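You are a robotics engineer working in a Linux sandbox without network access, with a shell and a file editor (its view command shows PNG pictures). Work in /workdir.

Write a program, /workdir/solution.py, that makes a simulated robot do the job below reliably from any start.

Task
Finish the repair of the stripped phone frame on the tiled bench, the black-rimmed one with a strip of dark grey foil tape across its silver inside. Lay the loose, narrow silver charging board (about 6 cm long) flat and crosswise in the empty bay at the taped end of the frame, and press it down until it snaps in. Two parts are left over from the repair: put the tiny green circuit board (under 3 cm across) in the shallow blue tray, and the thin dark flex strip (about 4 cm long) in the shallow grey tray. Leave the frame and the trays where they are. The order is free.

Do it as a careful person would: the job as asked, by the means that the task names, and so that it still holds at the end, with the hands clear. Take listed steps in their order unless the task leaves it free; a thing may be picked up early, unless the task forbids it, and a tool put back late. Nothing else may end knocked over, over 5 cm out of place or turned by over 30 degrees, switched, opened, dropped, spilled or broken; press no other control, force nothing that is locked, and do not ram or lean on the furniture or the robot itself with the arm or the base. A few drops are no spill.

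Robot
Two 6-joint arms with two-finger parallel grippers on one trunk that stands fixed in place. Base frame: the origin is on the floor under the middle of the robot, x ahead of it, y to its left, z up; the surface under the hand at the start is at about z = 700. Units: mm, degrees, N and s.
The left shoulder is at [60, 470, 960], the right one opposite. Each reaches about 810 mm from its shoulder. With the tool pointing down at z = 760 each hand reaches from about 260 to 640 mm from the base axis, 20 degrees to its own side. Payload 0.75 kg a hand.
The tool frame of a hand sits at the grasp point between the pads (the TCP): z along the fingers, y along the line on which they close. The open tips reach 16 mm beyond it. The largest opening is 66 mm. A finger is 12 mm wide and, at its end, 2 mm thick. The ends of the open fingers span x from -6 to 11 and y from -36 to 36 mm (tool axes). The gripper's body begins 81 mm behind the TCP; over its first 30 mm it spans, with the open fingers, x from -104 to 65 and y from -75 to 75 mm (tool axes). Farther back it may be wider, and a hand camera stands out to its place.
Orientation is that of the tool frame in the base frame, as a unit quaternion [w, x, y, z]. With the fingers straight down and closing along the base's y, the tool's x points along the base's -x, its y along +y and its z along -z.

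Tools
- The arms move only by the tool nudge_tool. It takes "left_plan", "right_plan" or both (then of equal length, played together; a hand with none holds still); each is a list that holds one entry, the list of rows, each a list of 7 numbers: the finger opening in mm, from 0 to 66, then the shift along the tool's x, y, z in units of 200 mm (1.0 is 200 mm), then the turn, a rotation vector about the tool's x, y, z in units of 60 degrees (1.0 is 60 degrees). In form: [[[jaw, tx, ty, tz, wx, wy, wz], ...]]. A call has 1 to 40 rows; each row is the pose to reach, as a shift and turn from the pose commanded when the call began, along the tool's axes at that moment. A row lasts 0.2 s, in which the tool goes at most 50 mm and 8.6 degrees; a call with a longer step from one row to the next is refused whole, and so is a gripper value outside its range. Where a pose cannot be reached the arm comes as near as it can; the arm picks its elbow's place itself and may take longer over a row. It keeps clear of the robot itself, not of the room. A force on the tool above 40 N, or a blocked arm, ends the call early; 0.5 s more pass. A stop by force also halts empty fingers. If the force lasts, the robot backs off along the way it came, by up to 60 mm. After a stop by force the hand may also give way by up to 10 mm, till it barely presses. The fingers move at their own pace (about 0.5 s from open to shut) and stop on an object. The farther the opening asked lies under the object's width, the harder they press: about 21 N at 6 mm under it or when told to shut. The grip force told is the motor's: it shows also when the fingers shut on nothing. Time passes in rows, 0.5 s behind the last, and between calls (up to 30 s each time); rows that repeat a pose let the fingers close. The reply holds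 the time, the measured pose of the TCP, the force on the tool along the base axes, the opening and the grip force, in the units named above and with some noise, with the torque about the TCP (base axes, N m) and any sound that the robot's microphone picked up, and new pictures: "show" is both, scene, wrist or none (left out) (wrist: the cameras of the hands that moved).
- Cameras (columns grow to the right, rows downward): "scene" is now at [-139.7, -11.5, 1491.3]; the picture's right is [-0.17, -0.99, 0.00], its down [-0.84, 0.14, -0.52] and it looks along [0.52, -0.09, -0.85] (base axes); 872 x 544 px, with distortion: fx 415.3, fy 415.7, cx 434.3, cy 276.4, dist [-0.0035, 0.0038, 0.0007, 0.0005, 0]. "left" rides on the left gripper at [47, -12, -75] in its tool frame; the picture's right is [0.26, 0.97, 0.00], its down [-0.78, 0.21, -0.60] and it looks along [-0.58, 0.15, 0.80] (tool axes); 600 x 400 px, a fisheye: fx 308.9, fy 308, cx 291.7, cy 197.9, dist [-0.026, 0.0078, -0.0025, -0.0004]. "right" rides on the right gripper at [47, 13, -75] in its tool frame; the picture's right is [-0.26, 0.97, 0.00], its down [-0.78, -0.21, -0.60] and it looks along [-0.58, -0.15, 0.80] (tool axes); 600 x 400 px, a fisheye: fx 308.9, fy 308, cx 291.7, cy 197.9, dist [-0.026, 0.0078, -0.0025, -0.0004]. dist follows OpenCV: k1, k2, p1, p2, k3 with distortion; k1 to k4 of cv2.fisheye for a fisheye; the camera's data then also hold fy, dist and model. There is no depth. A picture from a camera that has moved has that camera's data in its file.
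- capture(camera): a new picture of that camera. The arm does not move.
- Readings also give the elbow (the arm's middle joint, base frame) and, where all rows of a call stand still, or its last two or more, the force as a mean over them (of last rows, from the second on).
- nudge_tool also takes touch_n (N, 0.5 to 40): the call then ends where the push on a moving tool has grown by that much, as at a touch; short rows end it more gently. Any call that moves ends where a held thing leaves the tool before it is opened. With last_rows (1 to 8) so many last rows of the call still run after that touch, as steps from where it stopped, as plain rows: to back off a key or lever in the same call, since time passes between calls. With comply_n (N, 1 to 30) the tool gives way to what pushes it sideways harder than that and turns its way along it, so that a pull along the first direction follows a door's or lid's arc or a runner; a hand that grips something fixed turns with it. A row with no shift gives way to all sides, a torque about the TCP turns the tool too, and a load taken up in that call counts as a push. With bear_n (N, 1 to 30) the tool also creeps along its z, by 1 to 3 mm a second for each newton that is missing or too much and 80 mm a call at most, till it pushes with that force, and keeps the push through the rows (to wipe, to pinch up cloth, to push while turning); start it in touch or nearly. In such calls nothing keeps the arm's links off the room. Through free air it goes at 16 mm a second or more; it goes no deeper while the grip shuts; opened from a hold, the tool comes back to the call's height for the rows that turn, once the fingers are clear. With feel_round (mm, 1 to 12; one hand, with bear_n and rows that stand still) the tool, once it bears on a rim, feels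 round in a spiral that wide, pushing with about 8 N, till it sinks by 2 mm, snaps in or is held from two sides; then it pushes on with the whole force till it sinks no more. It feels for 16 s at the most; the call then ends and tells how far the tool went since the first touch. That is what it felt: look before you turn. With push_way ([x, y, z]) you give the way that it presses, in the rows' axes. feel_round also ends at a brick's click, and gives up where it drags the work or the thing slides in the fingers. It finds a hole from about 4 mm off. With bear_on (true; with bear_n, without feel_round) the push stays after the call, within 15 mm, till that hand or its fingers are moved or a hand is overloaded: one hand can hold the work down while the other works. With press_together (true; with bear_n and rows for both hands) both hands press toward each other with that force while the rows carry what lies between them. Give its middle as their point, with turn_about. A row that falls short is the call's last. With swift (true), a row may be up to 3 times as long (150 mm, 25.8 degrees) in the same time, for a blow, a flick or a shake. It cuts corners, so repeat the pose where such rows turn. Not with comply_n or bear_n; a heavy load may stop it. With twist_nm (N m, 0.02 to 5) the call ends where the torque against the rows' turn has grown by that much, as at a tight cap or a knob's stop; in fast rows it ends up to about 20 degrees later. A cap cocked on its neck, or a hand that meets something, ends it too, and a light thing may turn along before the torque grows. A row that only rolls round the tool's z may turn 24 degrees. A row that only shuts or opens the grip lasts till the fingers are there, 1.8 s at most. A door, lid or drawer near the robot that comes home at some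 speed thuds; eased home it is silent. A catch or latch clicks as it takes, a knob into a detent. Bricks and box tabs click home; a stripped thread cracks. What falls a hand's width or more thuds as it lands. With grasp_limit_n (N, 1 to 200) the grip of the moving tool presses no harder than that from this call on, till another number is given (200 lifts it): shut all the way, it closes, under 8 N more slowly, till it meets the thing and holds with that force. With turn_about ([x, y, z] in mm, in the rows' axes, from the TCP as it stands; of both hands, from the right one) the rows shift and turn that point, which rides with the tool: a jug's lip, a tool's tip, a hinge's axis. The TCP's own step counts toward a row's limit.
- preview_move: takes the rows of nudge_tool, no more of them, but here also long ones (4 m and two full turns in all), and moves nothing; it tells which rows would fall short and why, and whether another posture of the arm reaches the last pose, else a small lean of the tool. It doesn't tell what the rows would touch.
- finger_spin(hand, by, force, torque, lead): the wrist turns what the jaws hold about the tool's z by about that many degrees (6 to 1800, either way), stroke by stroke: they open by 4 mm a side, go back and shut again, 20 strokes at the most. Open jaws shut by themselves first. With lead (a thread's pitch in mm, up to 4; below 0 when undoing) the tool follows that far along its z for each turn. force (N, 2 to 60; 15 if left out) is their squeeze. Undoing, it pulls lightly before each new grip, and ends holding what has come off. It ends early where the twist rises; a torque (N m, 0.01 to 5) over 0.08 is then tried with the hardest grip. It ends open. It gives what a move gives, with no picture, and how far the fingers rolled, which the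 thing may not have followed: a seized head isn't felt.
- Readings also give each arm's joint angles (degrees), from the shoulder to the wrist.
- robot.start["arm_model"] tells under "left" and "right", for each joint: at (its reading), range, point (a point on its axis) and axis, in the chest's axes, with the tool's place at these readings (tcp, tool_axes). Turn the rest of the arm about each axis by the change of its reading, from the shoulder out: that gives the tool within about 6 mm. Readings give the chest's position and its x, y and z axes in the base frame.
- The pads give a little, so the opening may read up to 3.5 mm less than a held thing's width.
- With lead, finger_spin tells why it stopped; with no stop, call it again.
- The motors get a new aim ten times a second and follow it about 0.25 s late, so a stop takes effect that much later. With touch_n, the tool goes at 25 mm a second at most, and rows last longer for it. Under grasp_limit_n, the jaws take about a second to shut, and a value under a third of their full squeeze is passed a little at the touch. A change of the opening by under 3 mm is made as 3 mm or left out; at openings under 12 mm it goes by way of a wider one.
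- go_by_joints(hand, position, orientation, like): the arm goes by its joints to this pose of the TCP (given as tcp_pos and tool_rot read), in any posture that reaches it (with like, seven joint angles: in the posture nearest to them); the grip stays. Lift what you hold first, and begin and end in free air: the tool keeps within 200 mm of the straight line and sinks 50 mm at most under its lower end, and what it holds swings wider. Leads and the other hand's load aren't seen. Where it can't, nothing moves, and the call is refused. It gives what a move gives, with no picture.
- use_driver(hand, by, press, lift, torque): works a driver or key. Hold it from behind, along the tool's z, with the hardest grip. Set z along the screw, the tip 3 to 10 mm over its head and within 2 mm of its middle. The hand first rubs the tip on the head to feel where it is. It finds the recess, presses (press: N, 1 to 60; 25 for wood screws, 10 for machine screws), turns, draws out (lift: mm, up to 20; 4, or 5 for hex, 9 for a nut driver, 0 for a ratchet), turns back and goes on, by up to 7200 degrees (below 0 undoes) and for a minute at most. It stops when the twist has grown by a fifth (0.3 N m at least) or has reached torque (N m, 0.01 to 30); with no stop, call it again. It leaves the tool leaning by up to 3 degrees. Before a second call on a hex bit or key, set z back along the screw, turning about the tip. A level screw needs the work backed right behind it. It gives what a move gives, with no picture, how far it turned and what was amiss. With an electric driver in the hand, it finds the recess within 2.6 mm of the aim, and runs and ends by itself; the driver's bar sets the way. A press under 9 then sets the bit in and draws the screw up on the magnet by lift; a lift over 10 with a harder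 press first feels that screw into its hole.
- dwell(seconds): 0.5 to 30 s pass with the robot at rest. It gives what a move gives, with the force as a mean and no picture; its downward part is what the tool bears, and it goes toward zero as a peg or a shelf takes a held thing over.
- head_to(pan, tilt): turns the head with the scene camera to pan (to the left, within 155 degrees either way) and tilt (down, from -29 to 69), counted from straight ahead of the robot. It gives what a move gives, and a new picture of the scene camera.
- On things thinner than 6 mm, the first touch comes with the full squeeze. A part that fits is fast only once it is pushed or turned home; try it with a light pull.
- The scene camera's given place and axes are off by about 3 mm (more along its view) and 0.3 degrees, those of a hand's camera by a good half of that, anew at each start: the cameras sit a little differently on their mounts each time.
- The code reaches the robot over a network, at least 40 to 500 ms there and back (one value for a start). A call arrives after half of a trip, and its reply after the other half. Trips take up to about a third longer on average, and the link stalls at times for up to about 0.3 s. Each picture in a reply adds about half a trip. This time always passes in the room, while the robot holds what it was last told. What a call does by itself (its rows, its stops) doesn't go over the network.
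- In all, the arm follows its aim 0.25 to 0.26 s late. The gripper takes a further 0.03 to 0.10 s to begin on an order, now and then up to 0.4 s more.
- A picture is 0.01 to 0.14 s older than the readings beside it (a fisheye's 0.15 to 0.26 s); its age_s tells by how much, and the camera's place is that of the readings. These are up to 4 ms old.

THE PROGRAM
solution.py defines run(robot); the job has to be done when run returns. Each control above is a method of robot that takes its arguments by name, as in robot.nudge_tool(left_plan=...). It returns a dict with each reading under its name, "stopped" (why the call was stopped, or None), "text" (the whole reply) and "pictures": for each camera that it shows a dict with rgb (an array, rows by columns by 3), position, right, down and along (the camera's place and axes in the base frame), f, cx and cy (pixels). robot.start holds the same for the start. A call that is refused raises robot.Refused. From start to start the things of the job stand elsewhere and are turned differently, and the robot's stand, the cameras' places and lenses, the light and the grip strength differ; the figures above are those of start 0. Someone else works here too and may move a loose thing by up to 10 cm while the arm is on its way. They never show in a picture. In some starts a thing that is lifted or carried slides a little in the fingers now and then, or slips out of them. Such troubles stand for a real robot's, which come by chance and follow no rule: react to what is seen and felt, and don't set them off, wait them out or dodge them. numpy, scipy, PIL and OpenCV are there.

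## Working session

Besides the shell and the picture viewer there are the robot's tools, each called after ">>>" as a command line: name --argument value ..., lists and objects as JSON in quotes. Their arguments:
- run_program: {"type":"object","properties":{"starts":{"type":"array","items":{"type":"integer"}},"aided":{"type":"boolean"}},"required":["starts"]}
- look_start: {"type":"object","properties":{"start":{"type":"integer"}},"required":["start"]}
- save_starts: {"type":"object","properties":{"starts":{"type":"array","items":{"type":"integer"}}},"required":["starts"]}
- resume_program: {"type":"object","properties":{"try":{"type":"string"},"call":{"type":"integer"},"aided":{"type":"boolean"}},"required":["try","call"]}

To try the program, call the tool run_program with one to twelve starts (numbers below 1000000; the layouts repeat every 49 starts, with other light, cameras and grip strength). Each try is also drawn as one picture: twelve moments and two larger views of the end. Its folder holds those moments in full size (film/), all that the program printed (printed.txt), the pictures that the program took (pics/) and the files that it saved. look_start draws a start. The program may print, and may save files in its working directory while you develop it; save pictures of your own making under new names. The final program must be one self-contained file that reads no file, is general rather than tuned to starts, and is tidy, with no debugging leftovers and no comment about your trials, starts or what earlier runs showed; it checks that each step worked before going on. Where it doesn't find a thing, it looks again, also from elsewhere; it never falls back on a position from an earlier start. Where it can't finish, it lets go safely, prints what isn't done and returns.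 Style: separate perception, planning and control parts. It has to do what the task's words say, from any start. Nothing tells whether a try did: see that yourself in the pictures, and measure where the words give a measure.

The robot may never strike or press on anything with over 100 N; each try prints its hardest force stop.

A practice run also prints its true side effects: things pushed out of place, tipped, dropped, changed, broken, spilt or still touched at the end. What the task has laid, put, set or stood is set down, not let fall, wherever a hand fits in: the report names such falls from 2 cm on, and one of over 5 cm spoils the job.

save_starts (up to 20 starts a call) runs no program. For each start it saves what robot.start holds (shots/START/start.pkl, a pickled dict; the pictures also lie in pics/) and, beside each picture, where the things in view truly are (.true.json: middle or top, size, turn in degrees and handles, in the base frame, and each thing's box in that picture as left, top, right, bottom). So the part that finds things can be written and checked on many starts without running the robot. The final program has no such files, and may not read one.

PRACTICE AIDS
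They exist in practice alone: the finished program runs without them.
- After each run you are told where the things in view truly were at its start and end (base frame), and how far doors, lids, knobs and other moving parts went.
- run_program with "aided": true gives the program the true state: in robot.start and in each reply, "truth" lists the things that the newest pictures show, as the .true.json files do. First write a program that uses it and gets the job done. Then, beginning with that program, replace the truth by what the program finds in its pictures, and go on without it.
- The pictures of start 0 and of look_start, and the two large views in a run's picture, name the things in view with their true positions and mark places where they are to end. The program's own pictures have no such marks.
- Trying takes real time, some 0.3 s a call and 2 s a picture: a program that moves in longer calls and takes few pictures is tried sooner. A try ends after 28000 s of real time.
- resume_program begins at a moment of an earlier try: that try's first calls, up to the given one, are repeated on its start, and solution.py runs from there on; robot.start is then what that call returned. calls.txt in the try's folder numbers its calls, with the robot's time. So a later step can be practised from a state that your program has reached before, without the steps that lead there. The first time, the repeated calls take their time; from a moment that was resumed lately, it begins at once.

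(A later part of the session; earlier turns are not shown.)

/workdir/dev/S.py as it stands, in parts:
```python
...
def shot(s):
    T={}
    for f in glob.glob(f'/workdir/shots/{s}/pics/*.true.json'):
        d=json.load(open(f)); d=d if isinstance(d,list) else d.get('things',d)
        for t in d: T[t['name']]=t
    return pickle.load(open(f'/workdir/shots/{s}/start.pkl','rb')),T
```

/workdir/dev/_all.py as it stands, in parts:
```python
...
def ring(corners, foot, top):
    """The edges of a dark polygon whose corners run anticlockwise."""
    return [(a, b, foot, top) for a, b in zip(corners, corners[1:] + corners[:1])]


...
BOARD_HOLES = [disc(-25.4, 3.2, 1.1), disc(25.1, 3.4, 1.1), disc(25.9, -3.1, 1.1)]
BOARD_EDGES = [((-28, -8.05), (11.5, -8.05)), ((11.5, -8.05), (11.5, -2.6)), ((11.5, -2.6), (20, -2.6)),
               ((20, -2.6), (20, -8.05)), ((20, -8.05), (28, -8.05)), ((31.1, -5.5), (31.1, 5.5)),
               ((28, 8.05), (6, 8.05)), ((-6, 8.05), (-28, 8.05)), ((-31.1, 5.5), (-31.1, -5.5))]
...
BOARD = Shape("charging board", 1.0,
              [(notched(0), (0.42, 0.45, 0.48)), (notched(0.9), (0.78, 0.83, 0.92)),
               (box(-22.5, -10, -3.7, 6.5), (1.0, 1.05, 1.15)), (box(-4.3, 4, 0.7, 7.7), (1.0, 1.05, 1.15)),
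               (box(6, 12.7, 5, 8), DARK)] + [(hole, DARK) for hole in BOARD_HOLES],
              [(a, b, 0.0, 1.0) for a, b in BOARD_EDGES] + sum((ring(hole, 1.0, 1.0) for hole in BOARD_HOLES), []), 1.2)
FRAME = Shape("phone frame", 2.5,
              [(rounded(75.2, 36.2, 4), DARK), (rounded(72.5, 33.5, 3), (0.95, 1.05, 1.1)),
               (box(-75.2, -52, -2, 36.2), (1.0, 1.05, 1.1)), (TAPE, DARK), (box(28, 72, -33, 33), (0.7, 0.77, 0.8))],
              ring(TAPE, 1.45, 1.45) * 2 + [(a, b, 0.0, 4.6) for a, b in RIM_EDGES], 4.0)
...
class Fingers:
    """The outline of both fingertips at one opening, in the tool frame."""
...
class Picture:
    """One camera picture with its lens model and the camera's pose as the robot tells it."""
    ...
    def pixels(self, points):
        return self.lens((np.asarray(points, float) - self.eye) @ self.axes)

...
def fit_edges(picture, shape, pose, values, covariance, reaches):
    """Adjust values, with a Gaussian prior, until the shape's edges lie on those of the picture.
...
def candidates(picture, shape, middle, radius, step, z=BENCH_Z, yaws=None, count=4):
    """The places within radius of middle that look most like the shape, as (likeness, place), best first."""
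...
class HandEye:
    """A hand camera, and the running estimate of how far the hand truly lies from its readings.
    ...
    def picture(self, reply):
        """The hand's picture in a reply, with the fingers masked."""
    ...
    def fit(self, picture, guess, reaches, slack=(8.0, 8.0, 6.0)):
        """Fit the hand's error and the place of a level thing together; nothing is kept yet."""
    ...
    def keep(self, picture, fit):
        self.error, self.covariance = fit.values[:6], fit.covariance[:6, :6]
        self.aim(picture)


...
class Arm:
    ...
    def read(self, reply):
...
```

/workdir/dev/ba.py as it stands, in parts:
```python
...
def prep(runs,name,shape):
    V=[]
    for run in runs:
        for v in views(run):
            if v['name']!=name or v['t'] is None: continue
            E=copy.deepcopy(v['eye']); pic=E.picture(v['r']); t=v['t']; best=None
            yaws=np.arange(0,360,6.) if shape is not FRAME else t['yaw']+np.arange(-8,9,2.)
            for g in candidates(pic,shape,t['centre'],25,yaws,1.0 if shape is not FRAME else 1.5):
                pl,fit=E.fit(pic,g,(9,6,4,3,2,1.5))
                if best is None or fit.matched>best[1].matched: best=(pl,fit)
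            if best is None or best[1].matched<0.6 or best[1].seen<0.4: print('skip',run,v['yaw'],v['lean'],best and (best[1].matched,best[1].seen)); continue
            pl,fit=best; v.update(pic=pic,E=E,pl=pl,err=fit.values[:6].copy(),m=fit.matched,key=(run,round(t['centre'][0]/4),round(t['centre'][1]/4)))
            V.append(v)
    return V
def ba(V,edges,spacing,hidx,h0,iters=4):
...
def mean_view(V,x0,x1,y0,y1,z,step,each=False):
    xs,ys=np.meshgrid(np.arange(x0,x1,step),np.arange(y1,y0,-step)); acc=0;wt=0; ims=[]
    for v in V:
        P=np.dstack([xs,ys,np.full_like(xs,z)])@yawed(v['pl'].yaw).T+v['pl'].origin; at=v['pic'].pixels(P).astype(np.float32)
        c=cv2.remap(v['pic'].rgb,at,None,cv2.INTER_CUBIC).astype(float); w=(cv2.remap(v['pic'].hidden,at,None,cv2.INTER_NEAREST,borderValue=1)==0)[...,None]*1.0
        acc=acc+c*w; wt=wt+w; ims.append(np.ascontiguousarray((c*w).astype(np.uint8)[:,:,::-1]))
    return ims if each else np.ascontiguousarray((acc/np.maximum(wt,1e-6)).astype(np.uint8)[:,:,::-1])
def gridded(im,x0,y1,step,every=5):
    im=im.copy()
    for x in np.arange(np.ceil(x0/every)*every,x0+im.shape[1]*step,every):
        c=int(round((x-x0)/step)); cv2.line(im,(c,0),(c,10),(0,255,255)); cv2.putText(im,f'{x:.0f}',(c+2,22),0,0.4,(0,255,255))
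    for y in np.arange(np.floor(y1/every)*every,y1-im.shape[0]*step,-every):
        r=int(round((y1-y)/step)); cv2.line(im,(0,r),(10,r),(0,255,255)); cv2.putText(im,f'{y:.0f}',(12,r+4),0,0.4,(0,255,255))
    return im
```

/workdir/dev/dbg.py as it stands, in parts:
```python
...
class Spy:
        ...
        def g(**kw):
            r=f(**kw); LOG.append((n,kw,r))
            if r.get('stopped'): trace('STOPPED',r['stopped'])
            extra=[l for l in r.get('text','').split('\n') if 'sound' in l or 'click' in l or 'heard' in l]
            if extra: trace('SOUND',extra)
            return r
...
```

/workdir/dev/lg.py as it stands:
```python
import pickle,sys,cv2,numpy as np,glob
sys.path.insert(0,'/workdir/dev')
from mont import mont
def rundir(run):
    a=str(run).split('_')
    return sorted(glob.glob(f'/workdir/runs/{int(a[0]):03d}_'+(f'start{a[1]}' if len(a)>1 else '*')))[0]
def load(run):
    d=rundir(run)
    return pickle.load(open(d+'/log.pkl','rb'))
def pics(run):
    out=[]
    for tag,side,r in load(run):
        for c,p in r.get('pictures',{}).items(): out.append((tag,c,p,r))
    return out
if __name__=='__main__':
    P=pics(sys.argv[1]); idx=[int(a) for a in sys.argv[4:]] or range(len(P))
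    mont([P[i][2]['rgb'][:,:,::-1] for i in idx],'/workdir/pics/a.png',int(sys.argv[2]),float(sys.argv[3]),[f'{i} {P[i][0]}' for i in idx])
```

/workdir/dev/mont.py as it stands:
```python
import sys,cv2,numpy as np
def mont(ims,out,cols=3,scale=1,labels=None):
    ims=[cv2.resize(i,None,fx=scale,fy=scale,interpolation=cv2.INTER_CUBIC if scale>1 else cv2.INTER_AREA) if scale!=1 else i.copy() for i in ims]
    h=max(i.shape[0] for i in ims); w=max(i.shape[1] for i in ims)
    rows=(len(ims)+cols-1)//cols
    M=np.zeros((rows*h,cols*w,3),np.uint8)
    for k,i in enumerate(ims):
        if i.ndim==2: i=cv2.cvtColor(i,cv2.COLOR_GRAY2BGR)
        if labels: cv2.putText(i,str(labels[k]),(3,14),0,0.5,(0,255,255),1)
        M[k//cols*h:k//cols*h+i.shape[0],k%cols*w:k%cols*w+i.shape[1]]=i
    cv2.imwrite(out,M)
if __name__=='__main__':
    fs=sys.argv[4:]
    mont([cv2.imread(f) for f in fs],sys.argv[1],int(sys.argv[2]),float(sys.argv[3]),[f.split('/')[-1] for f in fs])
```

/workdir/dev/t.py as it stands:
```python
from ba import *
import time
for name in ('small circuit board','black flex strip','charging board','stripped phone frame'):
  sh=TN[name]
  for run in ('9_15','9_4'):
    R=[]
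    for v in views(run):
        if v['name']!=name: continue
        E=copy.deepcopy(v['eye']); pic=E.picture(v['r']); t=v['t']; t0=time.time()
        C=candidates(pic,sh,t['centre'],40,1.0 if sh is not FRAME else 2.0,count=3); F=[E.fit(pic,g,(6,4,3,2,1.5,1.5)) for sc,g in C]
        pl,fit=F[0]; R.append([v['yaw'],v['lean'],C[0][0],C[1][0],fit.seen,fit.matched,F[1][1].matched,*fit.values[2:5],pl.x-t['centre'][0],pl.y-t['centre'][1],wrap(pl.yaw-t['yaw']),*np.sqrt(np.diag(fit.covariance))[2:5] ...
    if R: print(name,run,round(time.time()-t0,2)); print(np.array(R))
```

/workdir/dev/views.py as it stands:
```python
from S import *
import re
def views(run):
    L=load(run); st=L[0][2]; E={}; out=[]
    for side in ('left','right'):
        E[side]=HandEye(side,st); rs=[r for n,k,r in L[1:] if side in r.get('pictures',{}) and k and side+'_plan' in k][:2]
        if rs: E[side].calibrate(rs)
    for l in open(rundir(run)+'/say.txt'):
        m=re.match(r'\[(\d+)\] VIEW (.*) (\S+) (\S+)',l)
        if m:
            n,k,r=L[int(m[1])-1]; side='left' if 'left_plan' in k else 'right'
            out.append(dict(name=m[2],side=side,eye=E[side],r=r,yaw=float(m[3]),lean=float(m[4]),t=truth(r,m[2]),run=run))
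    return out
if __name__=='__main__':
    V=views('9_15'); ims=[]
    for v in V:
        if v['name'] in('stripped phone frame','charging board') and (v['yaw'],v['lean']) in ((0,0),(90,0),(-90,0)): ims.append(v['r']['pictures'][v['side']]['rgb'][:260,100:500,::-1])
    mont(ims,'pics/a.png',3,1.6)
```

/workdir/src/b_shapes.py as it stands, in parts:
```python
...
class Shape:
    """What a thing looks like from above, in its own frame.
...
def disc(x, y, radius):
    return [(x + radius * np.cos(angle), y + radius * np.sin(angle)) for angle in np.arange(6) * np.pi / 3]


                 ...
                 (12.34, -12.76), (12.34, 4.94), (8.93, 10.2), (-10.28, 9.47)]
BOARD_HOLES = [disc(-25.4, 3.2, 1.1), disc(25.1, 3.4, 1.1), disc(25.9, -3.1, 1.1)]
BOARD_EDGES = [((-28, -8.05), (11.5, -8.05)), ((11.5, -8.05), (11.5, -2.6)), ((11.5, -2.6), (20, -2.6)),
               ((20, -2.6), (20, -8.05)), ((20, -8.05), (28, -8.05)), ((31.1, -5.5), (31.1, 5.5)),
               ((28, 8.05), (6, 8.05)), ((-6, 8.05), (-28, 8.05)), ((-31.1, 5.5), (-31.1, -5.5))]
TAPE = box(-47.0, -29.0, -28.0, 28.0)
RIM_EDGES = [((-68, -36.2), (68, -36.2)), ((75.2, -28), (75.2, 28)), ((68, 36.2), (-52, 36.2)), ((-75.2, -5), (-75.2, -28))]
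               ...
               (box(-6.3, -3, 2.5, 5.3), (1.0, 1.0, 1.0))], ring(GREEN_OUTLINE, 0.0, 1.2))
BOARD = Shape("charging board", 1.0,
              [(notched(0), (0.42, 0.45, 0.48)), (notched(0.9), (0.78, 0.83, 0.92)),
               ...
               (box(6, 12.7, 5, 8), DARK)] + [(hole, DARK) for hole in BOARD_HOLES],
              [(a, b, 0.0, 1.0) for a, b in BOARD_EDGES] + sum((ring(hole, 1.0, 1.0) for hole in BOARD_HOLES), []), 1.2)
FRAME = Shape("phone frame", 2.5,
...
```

View /workdir/pics/a.png

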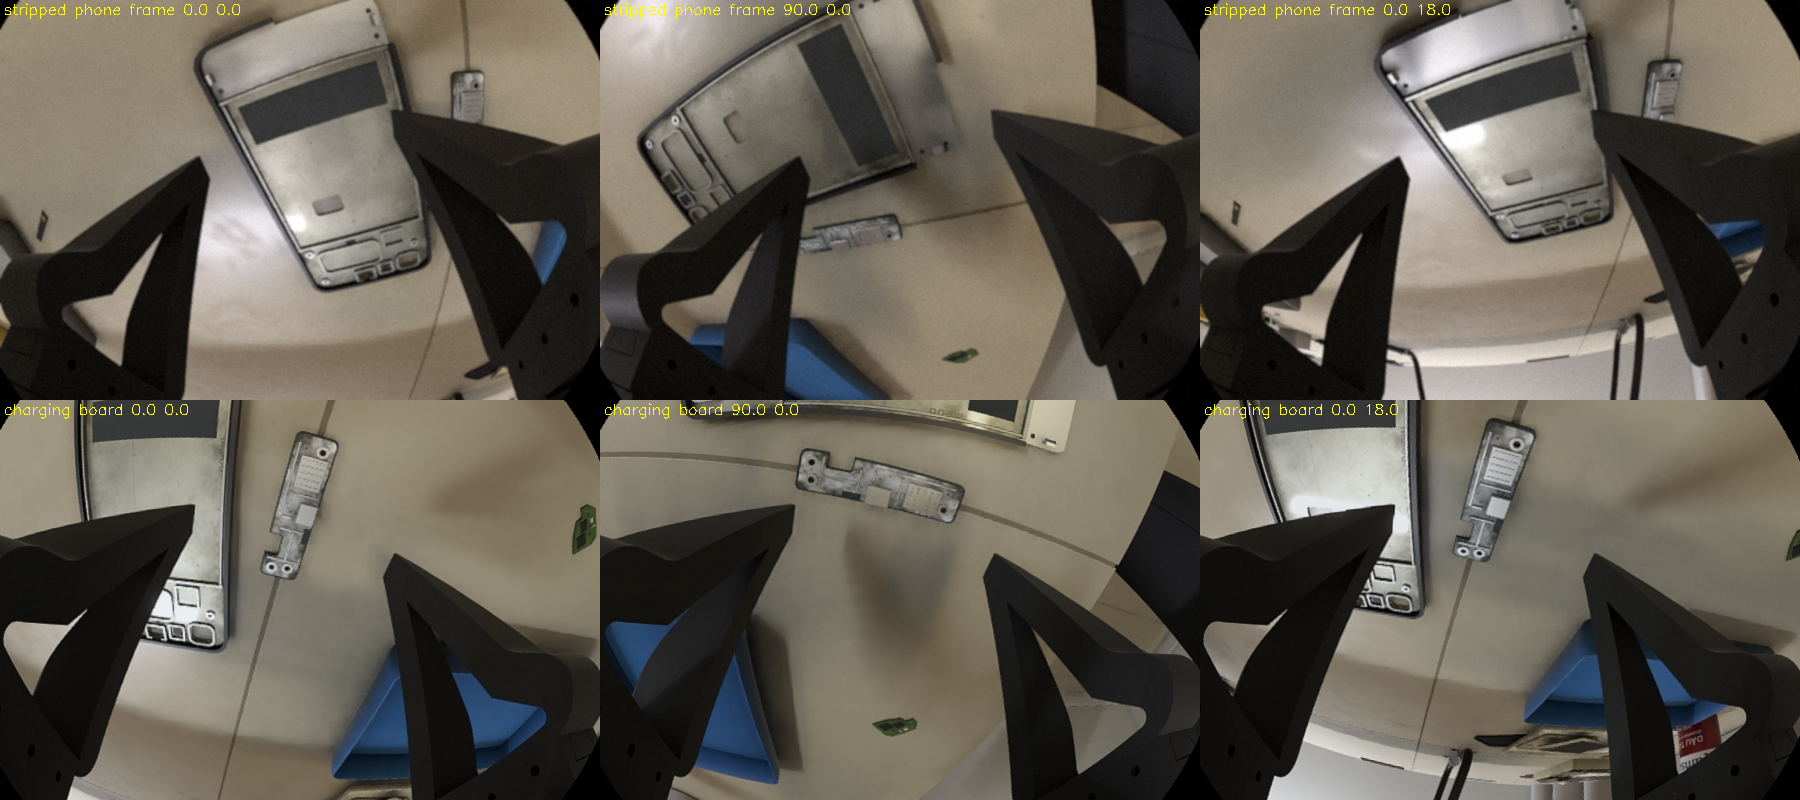

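```bash
cd /workdir && cat > dev/t3.py <<'E'
from ba import *
out=[]
for name,sh,box_,z in (('stripped phone frame',FRAME,(-80,-44,-40,40),1.5),('charging board',BOARD,(-36,36,-12,12),1.0)):
    V=[]
    for v in views('9_15'):
        if v['name']!=name: continue
        E=copy.deepcopy(v['eye']); pic=E.picture(v['r']); t=v['t']
        C=candidates(pic,sh,t['centre'],40,1.0 if sh is not FRAME else 2.0,count=1); pl,fit=E.fit(pic,C[0][1],(6,4,3,2,1.5,1.5))
        if fit.matched<0.7: continue
        E.keep(pic,fit); v.update(pic=pic,pl=pl); V.append(v)
    ims=mean_view(V,*box_,z,0.125,each=True); m=mean_view(V,*box_,z,0.125)
    if sh is FRAME: mont([gridded(i,box_[0],box_[3],0.125) for i in [m]+ims[:5]],'pics/a.png',6,1)
    else: mont([gridded(i,box_[0],box_[3],0.125) for i in [m]+ims[:8]],'pics/b.png',3,1)
E
cd dev && python3 t3.py; ls ../pics; cd ..; python3 dev/t3.py
```

```text
a.png
b.png
m0.png
m1.png
```

View /workdir/pics/a.png

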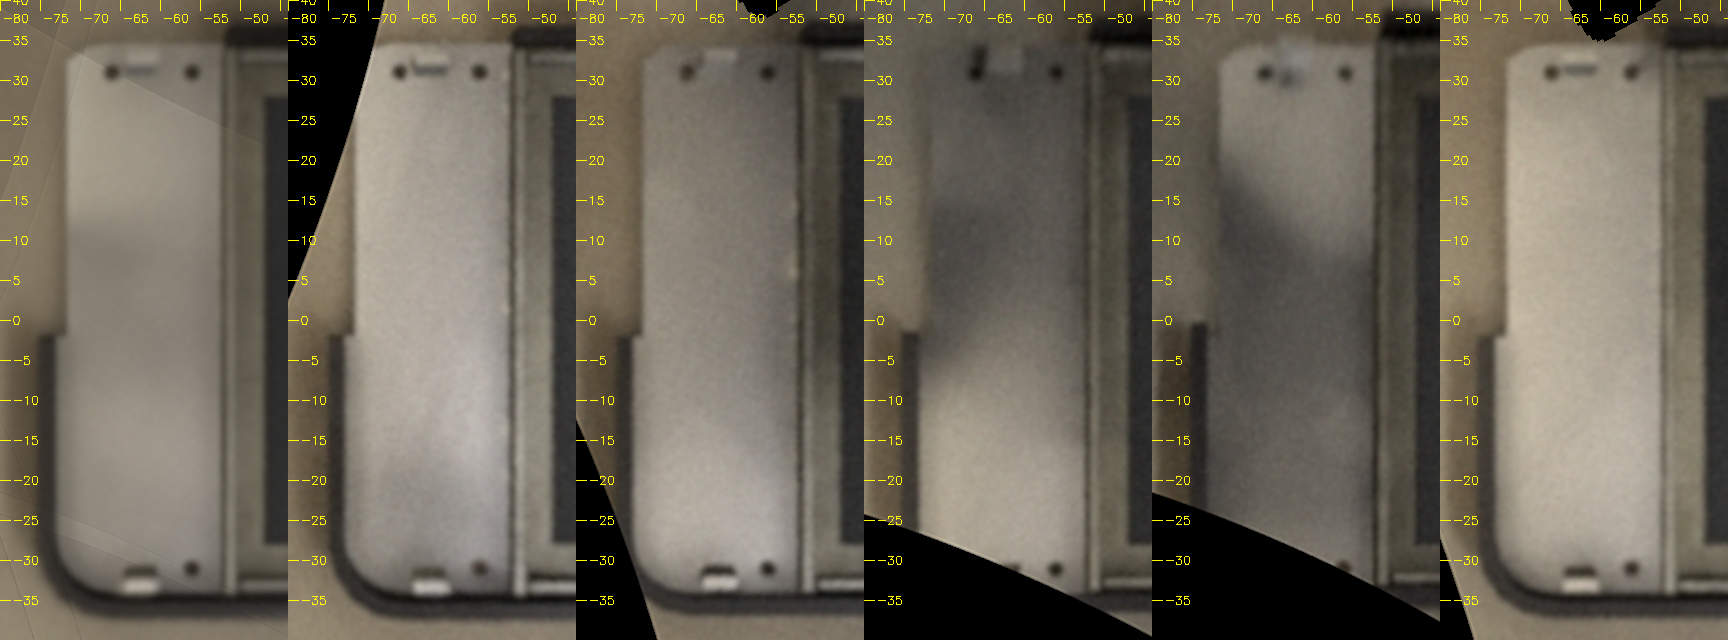

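View /workdir/pics/b.png

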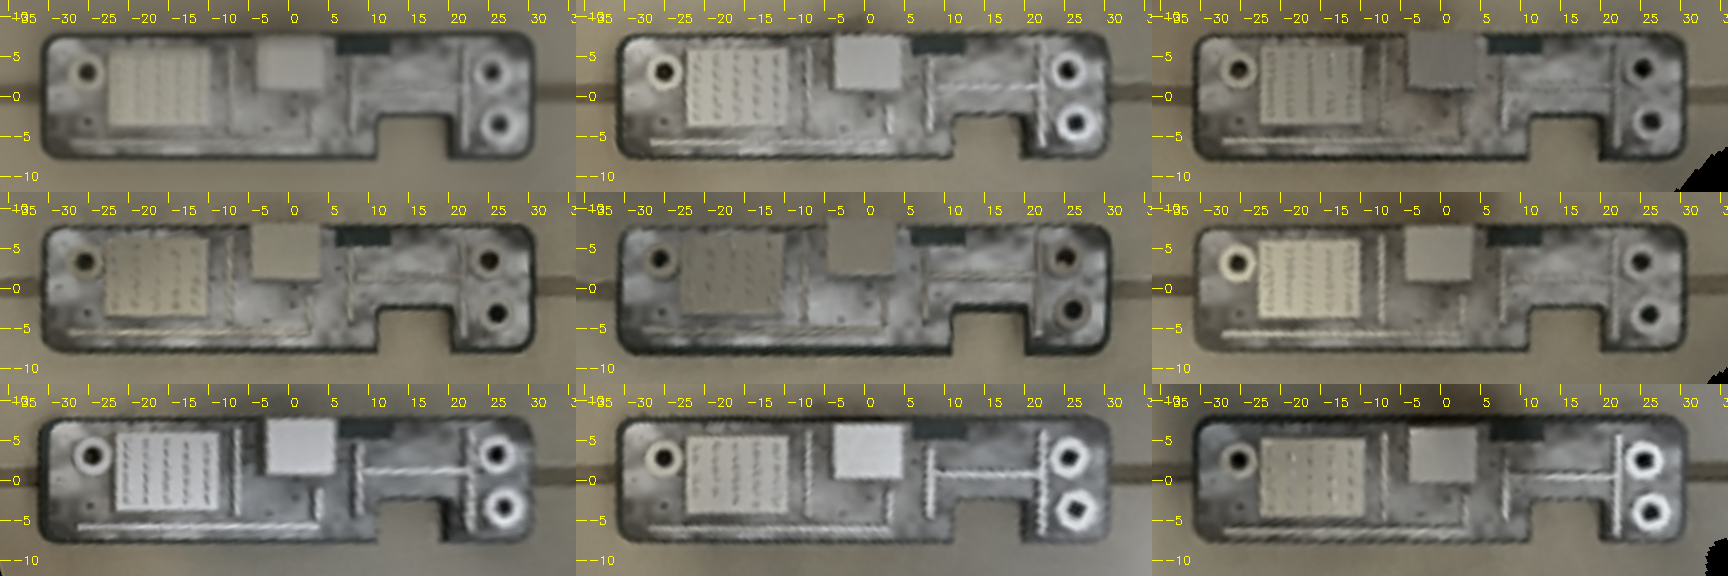

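```bash
cd /workdir && python3 - <<'E'
import re
s=open('dev/ba.py').read()
a=s.index("            yaws=np.arange(0,360,6.)"); b=s.index("            if best is None or best[1].matched<0.6")
s=s[:a]+"            best=E.fit(pic,candidates(pic,shape,t['centre'],40,1.0 if shape is not FRAME else 2.0,count=1)[0][1],(6,4,3,2,1.5,1.5))\n"+s[b:]
open('dev/ba.py','w').write(s)
E
cat > dev/t3.py <<'E'
from ba import *
V=prep(['9_15','9_4'],'charging board',BOARD); print(len(V))
ed=[(a,b,0,1) for a,b in BOARD_EDGES]
for h in BOARD_HOLES: ed+=ring(h,2,2)
new=ba(V,ed,1.2,[0.01,2,2],np.array([0,1.5,2.5]),iters=4)
for k in range(3): print(np.mean([new[9+6*k+j][0] for j in range(6)],0))
ims=[gridded(mean_view(V,-36,36,-12,12,z,0.125),-36,12,0.125) for z in (0,1,1.5,2,2.5,3,3.5,4,4.5)]
mont(ims,'pics/b.png',3,1,[f'      z={z}' for z in (0,1,1.5,2,2.5,3,3.5,4,4.5)])
for v in V: print(v['run'],v['yaw'],v['lean'],v['err'])
E
time python3 dev/t3.py
```

```text
skip 9_4 -90.0 15.0 (np.float64(0.5271317829457365), np.float64(1.0))
19
0 [-28.   -8.6] [11.5  -8.12] used 0.9 mad 0.09
1 [11.91 -8.05] [12.02 -2.6 ] used 0.88 mad 0.12
2 [11.5  -2.78] [20.   -2.59] used 0.83 mad 0.18
3 [20.45 -2.6 ] [20.62 -8.05] used 0.84 mad 0.08
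4 [20.   -7.79] [28.   -7.91] used 0.91 mad 0.09
5 [31.34 -5.5 ] [31.29  5.5 ] used 0.81 mad 0.11
6 [28.    8.55] [6.   7.89] used 0.87 mad 0.14
7 [-6.    7.92] [-28.     7.71] used 0.9 mad 0.11
8 [-30.94   5.5 ] [-30.72  -5.5 ] used 0.85 mad 0.12
9 [-24.04   3.35] [-24.96   4.09] used 0.75 mad 0.11
10 [-24.85   3.64] [-25.95   3.34] used 0.88 mad 0.09
11 [-25.2    3.72] [-25.85   2.83] used 0.82 mad 0.05
12 [-26.09   3.44] [-25.85   2.3 ] used 0.77 mad 0.07
13 [-25.95   1.72] [-24.85   1.41] used 0.81 mad 0.06
14 [-29.06   4.68] [-27.71   5.17] used 0.05 mad 0.09
15 [26.22  3.41] [25.52  4.28] used 0.79 mad 0.12
16 [25.65  4.15] [24.55  4.17] used 0.86 mad 0.13
17 [24.68  4.28] [24.09  3.35] used 0.81 mad 0.13
18 [23.95  3.37] [24.47  2.4 ] used 0.81 mad 0.11
19 [24.55  2.26] [25.65  2.26] used 0.81 mad 0.13
20 [25.8   2.36] [26.32  3.33] used 0.82 mad 0.11
21 [27.26 -2.95] [26.52 -2.1 ] used 0.86 mad 0.11
22 [26.45 -2.24] [25.35 -2.4 ] used 0.93 mad 0.09
23 [25.62 -2.3 ] [25.06 -3.25] used 0.89 mad 0.06
24 [25.   -2.99] [25.39 -4.03] used 0.89 mad 0.08
25 [25.35 -4.2 ] [26.45 -4.29] used 0.88 mad 0.11
26 [26.73 -4.22] [27.33 -3.29] used 0.88 mad 0.15
heights [0.   1.23 2.52]
('9_15', 92, 8) [371.84  34.83  -1.56   0.17   0.39   1.7   -2.37   1.28  -0.29] ([370.0, 30.0, 702.0], -90.0)
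('9_4', 105, 32) [419.55 130.97   0.72   0.14   0.35  -1.26   0.88  -1.1   -0.06] ([420.0, 130.0, 702.0], -90.0)
[-25.86   3.42]
[25.14  3.3 ]
[26.07 -3.15]
9_15 0.0 0.0 [ 0.02 -0.13  1.47 -2.39  1.24 -0.28]
9_15 45.0 0.0 [ 0.09  0.69  1.78 -2.21  1.25 -0.21]
9_15 90.0 0.0 [-0.17  0.68  2.05 -2.31  1.06 -0.26]
9_15 90.0 15.0 [-3.14  1.11 -0.87 -2.48  1.87 -1.03]
9_15 45.0 -12.0 [ 2.98 -0.29  3.44 -2.37  0.77  0.22]
9_15 0.0 18.0 [-1.02  3.07 -0.21 -2.15  1.83 -0.25]
9_15 -45.0 0.0 [-0.24 -0.37  1.54 -2.44  1.31 -0.44]
9_15 -90.0 0.0 [-1.09 -0.13  1.38 -2.61  1.69 -0.51]
9_15 -90.0 15.0 [ 3.95  0.95  4.18 -2.31  0.73  0.04]
9_15 0.0 -12.0 [ 0.6  -1.16  2.32 -2.47  1.11 -0.35]
9_4 0.0 0.0 [ 0.63  0.49 -1.44  0.94 -1.09 -0.01]
9_4 45.0 0.0 [ 0.01  0.65 -1.23  0.95 -1.04 -0.04]
9_4 90.0 0.0 [-0.52  0.68 -1.    0.91 -1.25 -0.19]
9_4 90.0 15.0 [ 0.4   0.57 -0.56  0.89 -1.01 -0.23]
9_4 45.0 -12.0 [-0.29  1.28 -1.96  0.94 -1.11  0.07]
9_4 0.0 18.0 [-0.25 -0.95 -0.34  0.7  -0.89 -0.18]
9_4 -45.0 0.0 [ 0.45  0.   -1.33  0.83 -1.29 -0.01]
9_4 -90.0 0.0 [ 0.43 -0.29 -1.2   0.74 -1.07 -0.12]
9_4 0.0 -12.0 [ 0.59  1.19 -2.3   0.99 -1.21  0.16]
real	0m18.594s
user	0m20.745s
sys	0m0.804s
```

View /workdir/pics/b.png

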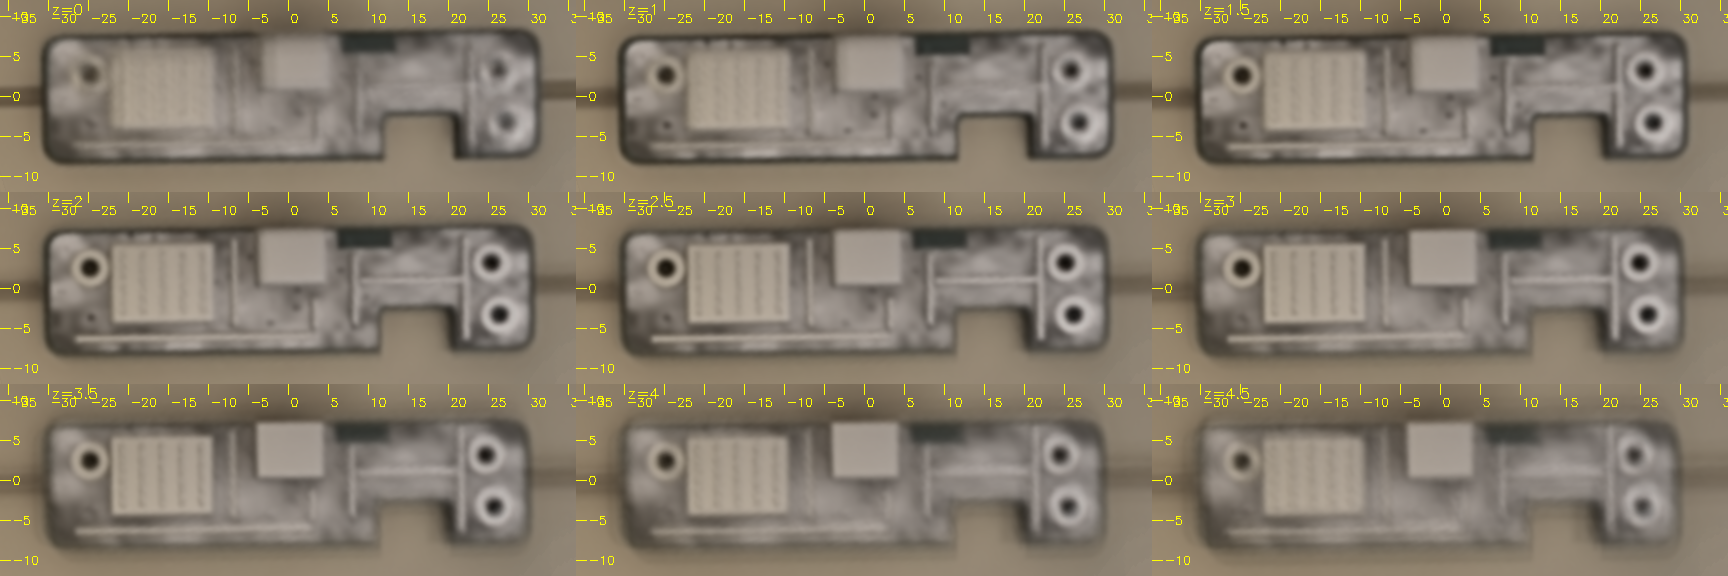

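```bash
cd /workdir && python3 - <<'E'
s=open('src/b_shapes.py').read()
s=s.replace("""BOARD_HOLES = [disc(-25.4, 3.2, 1.1), disc(25.1, 3.4, 1.1), disc(25.9, -3.1, 1.1)]
BOARD_EDGES = [((-28, -8.05), (11.5, -8.05)), ((11.5, -8.05), (11.5, -2.6)), ((11.5, -2.6), (20, -2.6)),
               ((20, -2.6), (20, -8.05)), ((20, -8.05), (28, -8.05)), ((31.1, -5.5), (31.1, 5.5)),
               ((28, 8.05), (6, 8.05)), ((-6, 8.05), (-28, 8.05)), ((-31.1, 5.5), (-31.1, -5.5))]
""","""BOARD_HOLES = [disc(-25.0, 3.0, 1.1), disc(24.9, 3.05, 1.1), disc(25.8, -3.4, 1.1)]
BOARD_EDGES = [((-28, -8.1), (11.6, -8.1)), ((11.6, -8.1), (11.6, -2.8)), ((11.6, -2.8), (20.2, -2.8)),
               ((20.2, -2.8), (20.2, -8.1)), ((20.2, -8.1), (28, -8.1)), ((31.05, -5.5), (31.05, 5.5)),
               ((28, 8.1), (6, 8.1)), ((-6, 8.1), (-28, 8.1)), ((-31.05, 5.5), (-31.05, -5.5))]
""")
s=s.replace("[(a, b, 0.0, 1.0) for a, b in BOARD_EDGES] + sum((ring(hole, 1.0, 1.0) for hole in BOARD_HOLES), []), 1.2)","[(a, b, 0.0, 1.3) for a, b in BOARD_EDGES] + sum((ring(hole, 2.5, 2.5) for hole in BOARD_HOLES), []), 1.2)")
s=s.replace('BOARD = Shape("charging board", 1.0,','BOARD = Shape("charging board", 4.0,')
open('src/b_shapes.py','w').write(s)
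E
python3 dev/t.py 2>&1 | sed -n '/charging/,$p'
```

```text
charging board 9_15 0.58
[[  0.     0.     0.61   0.36   1.     0.89   0.45   1.26  -1.3    0.98   2.14   5.28  89.54   0.36   1.69   0.75]
 [ 45.     0.     0.68   0.35   1.     0.91   0.65   1.55  -1.72   0.64   2.25   4.14  89.65   0.3    1.2    0.77]
 [ 90.     0.     0.68   0.37   1.     0.89   0.6    2.18  -1.98   0.36   2.65   4.23  89.72   0.29   1.39   0.84]
 [ 90.    15.     0.56   0.45   1.     0.83   0.61  -0.95  -2.71   1.57   5.52   3.68  90.33   0.2    0.72   0.67]
 [ 45.   -12.     0.61   0.35   1.     0.91   0.41   3.48  -1.81  -0.5   -0.27   5.21  89.3    0.3    1.95   0.97]
 [  0.    18.     0.54   0.33   1.     0.9    0.26  -0.38  -1.12   1.64   3.07   1.94  89.51   0.35   1.32   0.4 ]
 [-45.     0.     0.6    0.36   1.     0.83   0.37   1.15  -1.72   0.78   2.47   5.43  89.63   0.39   1.81   0.76]
 [-90.     0.     0.61   0.37   1.     0.88   0.31   1.34  -2.52   1.67   3.11   4.97  89.75   0.36   1.11   1.05]
 [-90.    15.     0.5    0.36   1.     0.85   0.44   3.96  -2.03  -0.02  -1.51   4.02  89.05   0.33   0.68   0.89]
 [  0.   -12.     0.63   0.32   1.     0.87   0.35   2.06  -1.67   0.35   1.81   6.14  89.66   0.3    1.97   0.97]]
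charging board 9_4 0.6
[[  0.     0.     0.64   0.34   1.     0.9    0.54  -1.74   0.06  -1.29  -0.82   0.02  91.14   0.38   1.62   0.67]
 [ 45.     0.     0.64   0.38   1.     0.87   0.61  -1.38   0.74  -1.01  -0.31   0.09  91.17   0.35   1.29   0.83]
 [ 90.     0.     0.67   0.42   1.     0.84   0.61  -1.19  -0.19  -1.71   0.49  -0.23  91.38   0.32   1.3    0.87]
 [ 90.    15.     0.61   0.43   1.     0.8    0.54  -0.63   0.61  -1.12  -0.56   0.16  91.39   0.24   0.78   0.73]
 [ 45.   -12.     0.63   0.32   1.     0.88   0.58  -2.35  -0.08  -1.63   0.24  -0.79  91.16   0.39   1.82   0.96]
 [  0.    18.     0.55   0.31   1.     0.87   0.05  -0.55   0.19  -0.81  -0.05   1.59  91.28   0.34   1.39   0.44]
 [-45.     0.     0.55   0.29   1.     0.87   0.43  -1.63   0.04  -1.61  -0.6    0.59  91.12   0.43   1.58   0.76]
 [-90.     0.     0.61   0.33   1.     0.85   0.67  -1.27   0.4   -0.81  -0.72   1.05  91.26   0.36   1.14   1.08]
 [-90.    15.     0.51   0.34   1.     0.8    0.42  -1.8    1.11  -1.59   0.33   0.94  91.02   0.44   0.77   1.01]
 [  0.   -12.     0.62   0.35   1.     0.9    0.6   -2.63  -0.3   -1.57  -0.7   -0.82  91.05   0.34   1.88   0.9 ]]
stripped phone frame 9_15 0.84
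[[  0.     0.     0.65   0.4    0.89   0.83   0.33  -0.57  -0.74  -1.3   -0.92  -1.19  -1.57   0.17   0.4    0.15]
 [ 45.     0.     0.67   0.41   0.86   0.84   0.49  -0.43  -0.37  -1.2   -1.19  -1.07  -1.04   0.17   0.49   0.15]
 [ 90.     0.     0.59   0.45   0.85   0.8    0.62  -0.34  -0.65  -1.14  -1.22  -2.16  -1.62   0.21   0.47   0.13]
 [ 90.    15.     0.54   0.45   0.84   0.83   0.59  -1.19  -0.88  -0.92   0.77  -2.    -1.44   0.22   0.31   0.11]
 [ 45.   -12.     0.72   0.39   0.85   0.81   0.57  -0.81  -0.61  -1.39  -1.61  -0.82  -0.79   0.22   0.75   0.24]
 [  0.    18.     0.68   0.39   0.9    0.6    0.38   3.24  -0.83  -0.44   0.94  -3.07  -1.89   0.19   0.36   0.14]
 [-45.     0.     0.75   0.37   0.83   0.67   0.2   -0.85  -2.32  -3.28   0.77  -1.01  -0.83   0.22   0.63   0.38]
 [-90.     0.     0.48   0.29   0.59   0.79   0.22  -0.55  -0.27  -1.06   0.46  -1.61  -1.86   0.51   1.41   0.41]
 [-90.    15.     0.49   0.35   0.59   0.64   0.38   0.63  -1.44  -2.82  -0.47  -2.16  -0.96   0.36   1.27   0.32]
 [  0.   -12.     0.64   0.4    0.9    0.83   0.3   -1.54  -0.98  -1.2   -0.47  -0.32  -1.63   0.17   0.62   0.22]]
```

```bash
cd /workdir && cat > dev/t4.py <<'E'
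from S import *
# calibration from the start pictures, and the can's colour
ims=[]
for s in range(20):
    st,T=shot(s); o=[]
    for side in('left','right'):
        E=HandEye(side,st); e0=E.mount_eye.copy()
        fit=fit_edges(Picture(st['pictures'][side]),Fingers(st[side+'_finger_gap']),lambda v:(E.mount_axes.T,-E.mount_axes.T@v),e0,np.eye(3)*16,(14,9,5,3,2,2))
        o+=[fit.matched,*(fit.values-e0)]
    pic=Picture(st['pictures']['scene']); c=T.get('empty red can')
    print(s,np.array(o),c and c['centre'])
    if c:
        u,v=pic.pixels(c['centre']).astype(int); ims.append(pic.rgb[max(0,v-50):v+50,max(0,u-50):u+50,::-1])
mont(ims,'pics/a.png',10,1.6)
E
python3 dev/t4.py
```

```text
0 [ 0.87 -0.12  0.18  1.74  0.92 -1.45  0.45  1.44] [666.0, 404.0, 768.0]
1 [ 0.83  2.66  0.67  1.4   0.88 -1.55 -1.16  1.48] [566.0, 404.0, 768.0]
2 [ 0.85 -0.71 -0.39 -1.94  0.9   0.31  1.3  -0.03] [566.0, 354.0, 768.0]
3 [ 0.68  1.01  1.09 -0.32  0.92 -0.11 -0.03 -1.66] [566.0, 504.0, 768.0]
4 [ 0.73  1.81 -0.13 -0.88  0.88  0.49  1.96 -0.89] [616.0, 454.0, 768.0]
5 [ 0.75 -1.88  0.75  0.66  0.62 -1.08  1.41 -4.19] [566.0, 354.0, 768.0]
6 [ 0.73 -3.7  -1.15 -1.96  0.82  1.31  1.59 -2.32] None
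7 [ 0.78  0.09  0.1   1.86  0.85 -0.08 -1.53 -1.1 ] [566.0, 404.0, 768.0]
8 [ 0.9   2.64  0.52 -0.1   0.9  -1.14  0.2  -2.81] [566.0, 454.0, 768.0]
9 [ 0.83 -0.79  1.36 -1.75  0.75 -0.08  1.07 -1.4 ] [566.0, 354.0, 768.0]
10 [ 0.93  3.24 -0.88 -2.56  0.88  2.42  0.02 -0.16] [566.0, 454.0, 768.0]
11 [ 0.83 -0.37 -0.23 -1.64  0.9  -2.47  1.18 -0.33] [616.0, 454.0, 768.0]
12 [ 0.98 -0.55  1.7  -1.59  0.87  1.49 -2.75  0.88] [616.0, 354.0, 768.0]
13 [ 0.92  1.    2.22 -0.52  0.9   3.38 -0.61 -4.33] [566.0, 404.0, 768.0]
14 [ 0.63 -0.01 -0.02 -1.07  0.92  0.33  0.67 -0.33] [516.0, 404.0, 768.0]
15 [ 0.87 -2.52  1.07  2.35  0.93  1.31 -0.2   0.08] [566.0, 354.0, 768.0]
16 [ 0.85 -0.76 -0.55  0.3   0.85 -0.7   1.04 -2.19] [616.0, 454.0, 768.0]
17 [ 0.78 -1.42  0.93  0.41  0.98  1.67 -0.15 -2.26] [566.0, 354.0, 768.0]
18 [ 0.77 -1.23  0.63 -1.47  0.87 -0.23  1.   -2.83] [566.0, 354.0, 768.0]
19 [ 0.78  1.04 -1.65 -1.9   0.92 -0.63  0.27 -1.19] [516.0, 354.0, 768.0]
```

View /workdir/pics/a.png

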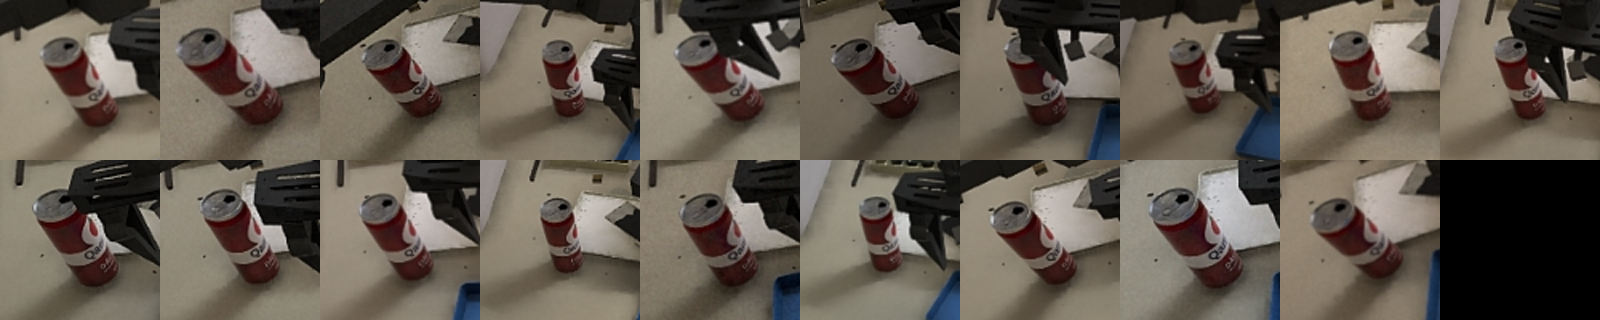

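```bash
cd /workdir && cat > dev/t4.py <<'E'
from S import *
for run in ('9_15','9_4','8','7'):
    L=load(run); st=L[0][2]
    for side in('left','right'):
        E=HandEye(side,st); e0=E.mount_eye.copy(); R=[]
        for n,k,r in L:
            if side in r.get('pictures',{}):
                fit=fit_edges(Picture(r['pictures'][side]),Fingers(r[side+'_finger_gap']),lambda v:(E.mount_axes.T,-E.mount_axes.T@v),e0,np.eye(3)*16,(14,9,5,3,2,2))
                R.append([r[side+'_finger_gap'],fit.matched,*(fit.values-e0),*np.sqrt(np.diag(fit.covariance))])
        R=np.array(R)
        if len(R)<3: continue
        print(run,side); print(R[:4]); g=R[:,1]>0.7; print(len(R),g.sum(),'med',np.median(R[g,2:5],0),'sd',R[g,2:5].std(0))
        if run in '87': print(R[4:])
E
python3 dev/t4.py
```

```text
9_15 left
[[66.    0.87 -2.52  1.07  2.35  0.09  0.06  0.2 ]
 [66.    0.88 -2.52  1.07  2.34  0.09  0.06  0.2 ]
 [30.    0.88 -2.39  1.02  2.07  0.17  0.09  0.45]
 [66.    0.88 -2.55  1.08  2.36  0.09  0.06  0.2 ]]
23 23 med [-2.54  1.07  2.34] sd [0.03 0.01 0.07]
9_15 right
[[66.    0.93  1.31 -0.2   0.08  0.09  0.06  0.21]
 [66.    0.9   1.29 -0.24  0.1   0.09  0.06  0.2 ]
 [30.    0.84  1.38 -0.25 -0.04  0.2   0.1   0.52]
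 [66.    0.88  1.35 -0.26 -0.05  0.1   0.07  0.23]]
23 23 med [ 1.32 -0.24  0.06] sd [0.03 0.02 0.08]
9_4 left
[[66.    0.73  1.81 -0.13 -0.88  0.11  0.08  0.24]
 [66.    0.83  1.77 -0.13 -0.86  0.11  0.07  0.23]
 [30.    0.78  1.78 -0.11 -0.81  0.23  0.14  0.61]
 [66.    0.78  1.81 -0.16 -0.89  0.11  0.07  0.23]]
23 22 med [ 1.78 -0.13 -0.83] sd [0.03 0.02 0.04]
9_4 right
[[66.    0.88  0.49  1.96 -0.89  0.1   0.07  0.24]
 [66.    0.82  0.51  1.93 -0.93  0.11  0.07  0.24]
 [30.    0.84  0.53  1.91 -1.04  0.2   0.11  0.54]
 [66.    0.88  0.5   1.93 -0.89  0.1   0.07  0.24]]
13 10 med [ 0.49  1.93 -0.93] sd [0.04 0.02 0.04]
8 left
[[66.    0.87 -2.52  1.07  2.35  0.09  0.06  0.2 ]
 [66.    0.85 -2.54  1.07  2.34  0.09  0.07  0.21]
 [30.    0.8  -2.41  1.04  2.13  0.18  0.09  0.46]
 [66.    0.72 -2.51  1.05  2.28  0.11  0.07  0.21]]
13 11 med [-2.48  1.03  2.23] sd [0.06 0.03 0.15]
[[66.    0.87 -2.52  1.08  2.33  0.09  0.06  0.2 ]
 [42.    0.97 -2.48  1.02  2.21  0.11  0.06  0.28]
 [42.    0.93 -2.49  1.03  2.25  0.11  0.06  0.28]
 [42.    0.95 -2.48  1.02  2.23  0.11  0.06  0.28]
 [42.    0.98 -2.47  1.02  2.15  0.11  0.06  0.28]
 [42.    0.98 -2.44  1.    2.07  0.11  0.06  0.28]
 [20.6   0.72 -2.3   0.95  1.82  0.27  0.13  0.68]
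 [ 0.    0.28 -0.53 -1.08 -0.09  1.36  0.47  3.31]
 [ 0.    0.27 -0.27 -1.4  -0.51  1.37  0.48  3.32]]
8 right
[[66.    0.93  1.31 -0.2   0.08  0.09  0.06  0.21]
 [66.    0.92  1.3  -0.23  0.09  0.09  0.06  0.21]
 [30.    0.9   1.34 -0.25  0.    0.18  0.09  0.47]
 [66.    0.8   1.31 -0.2   0.03  0.1   0.08  0.24]]
13 10 med [ 1.33 -0.23 -0.07] sd [0.17 0.02 0.37]
[[66.    0.92  1.29 -0.23  0.09  0.09  0.06  0.21]
 [20.4   0.8   1.63 -0.23 -0.63  0.27  0.11  0.69]
 [20.4   0.9   1.7  -0.23 -0.8   0.26  0.11  0.67]
 [20.4   0.9   1.68 -0.22 -0.74  0.27  0.11  0.69]
 [20.4   0.92  1.63 -0.23 -0.69  0.26  0.11  0.68]
 [19.7   0.82  1.32 -0.26 -0.15  0.29  0.12  0.77]
 [ 5.4   0.53  1.22 -0.24  0.25  1.35  0.35  3.3 ]
 [ 5.4   0.55  0.91 -0.43  1.25  1.4   0.37  3.42]
 [ 5.4   0.5   1.22 -0.27  0.42  1.41  0.37  3.43]]Traceback (most recent call last):
  File "/workdir/dev/t4.py", line 8, in <module>
    fit=fit_edges(Picture(r['pictures'][side]),Fingers(r[side+'_finger_gap']),lambda v:(E.mount_axes.T,-E.mount_axes.T@v),e0,np.eye(3)*16,(14,9,5,3,2,2))
                                                       ~^^^^^^^^^^^^^^^^^^^^
KeyError: 'right_finger_gap'
```

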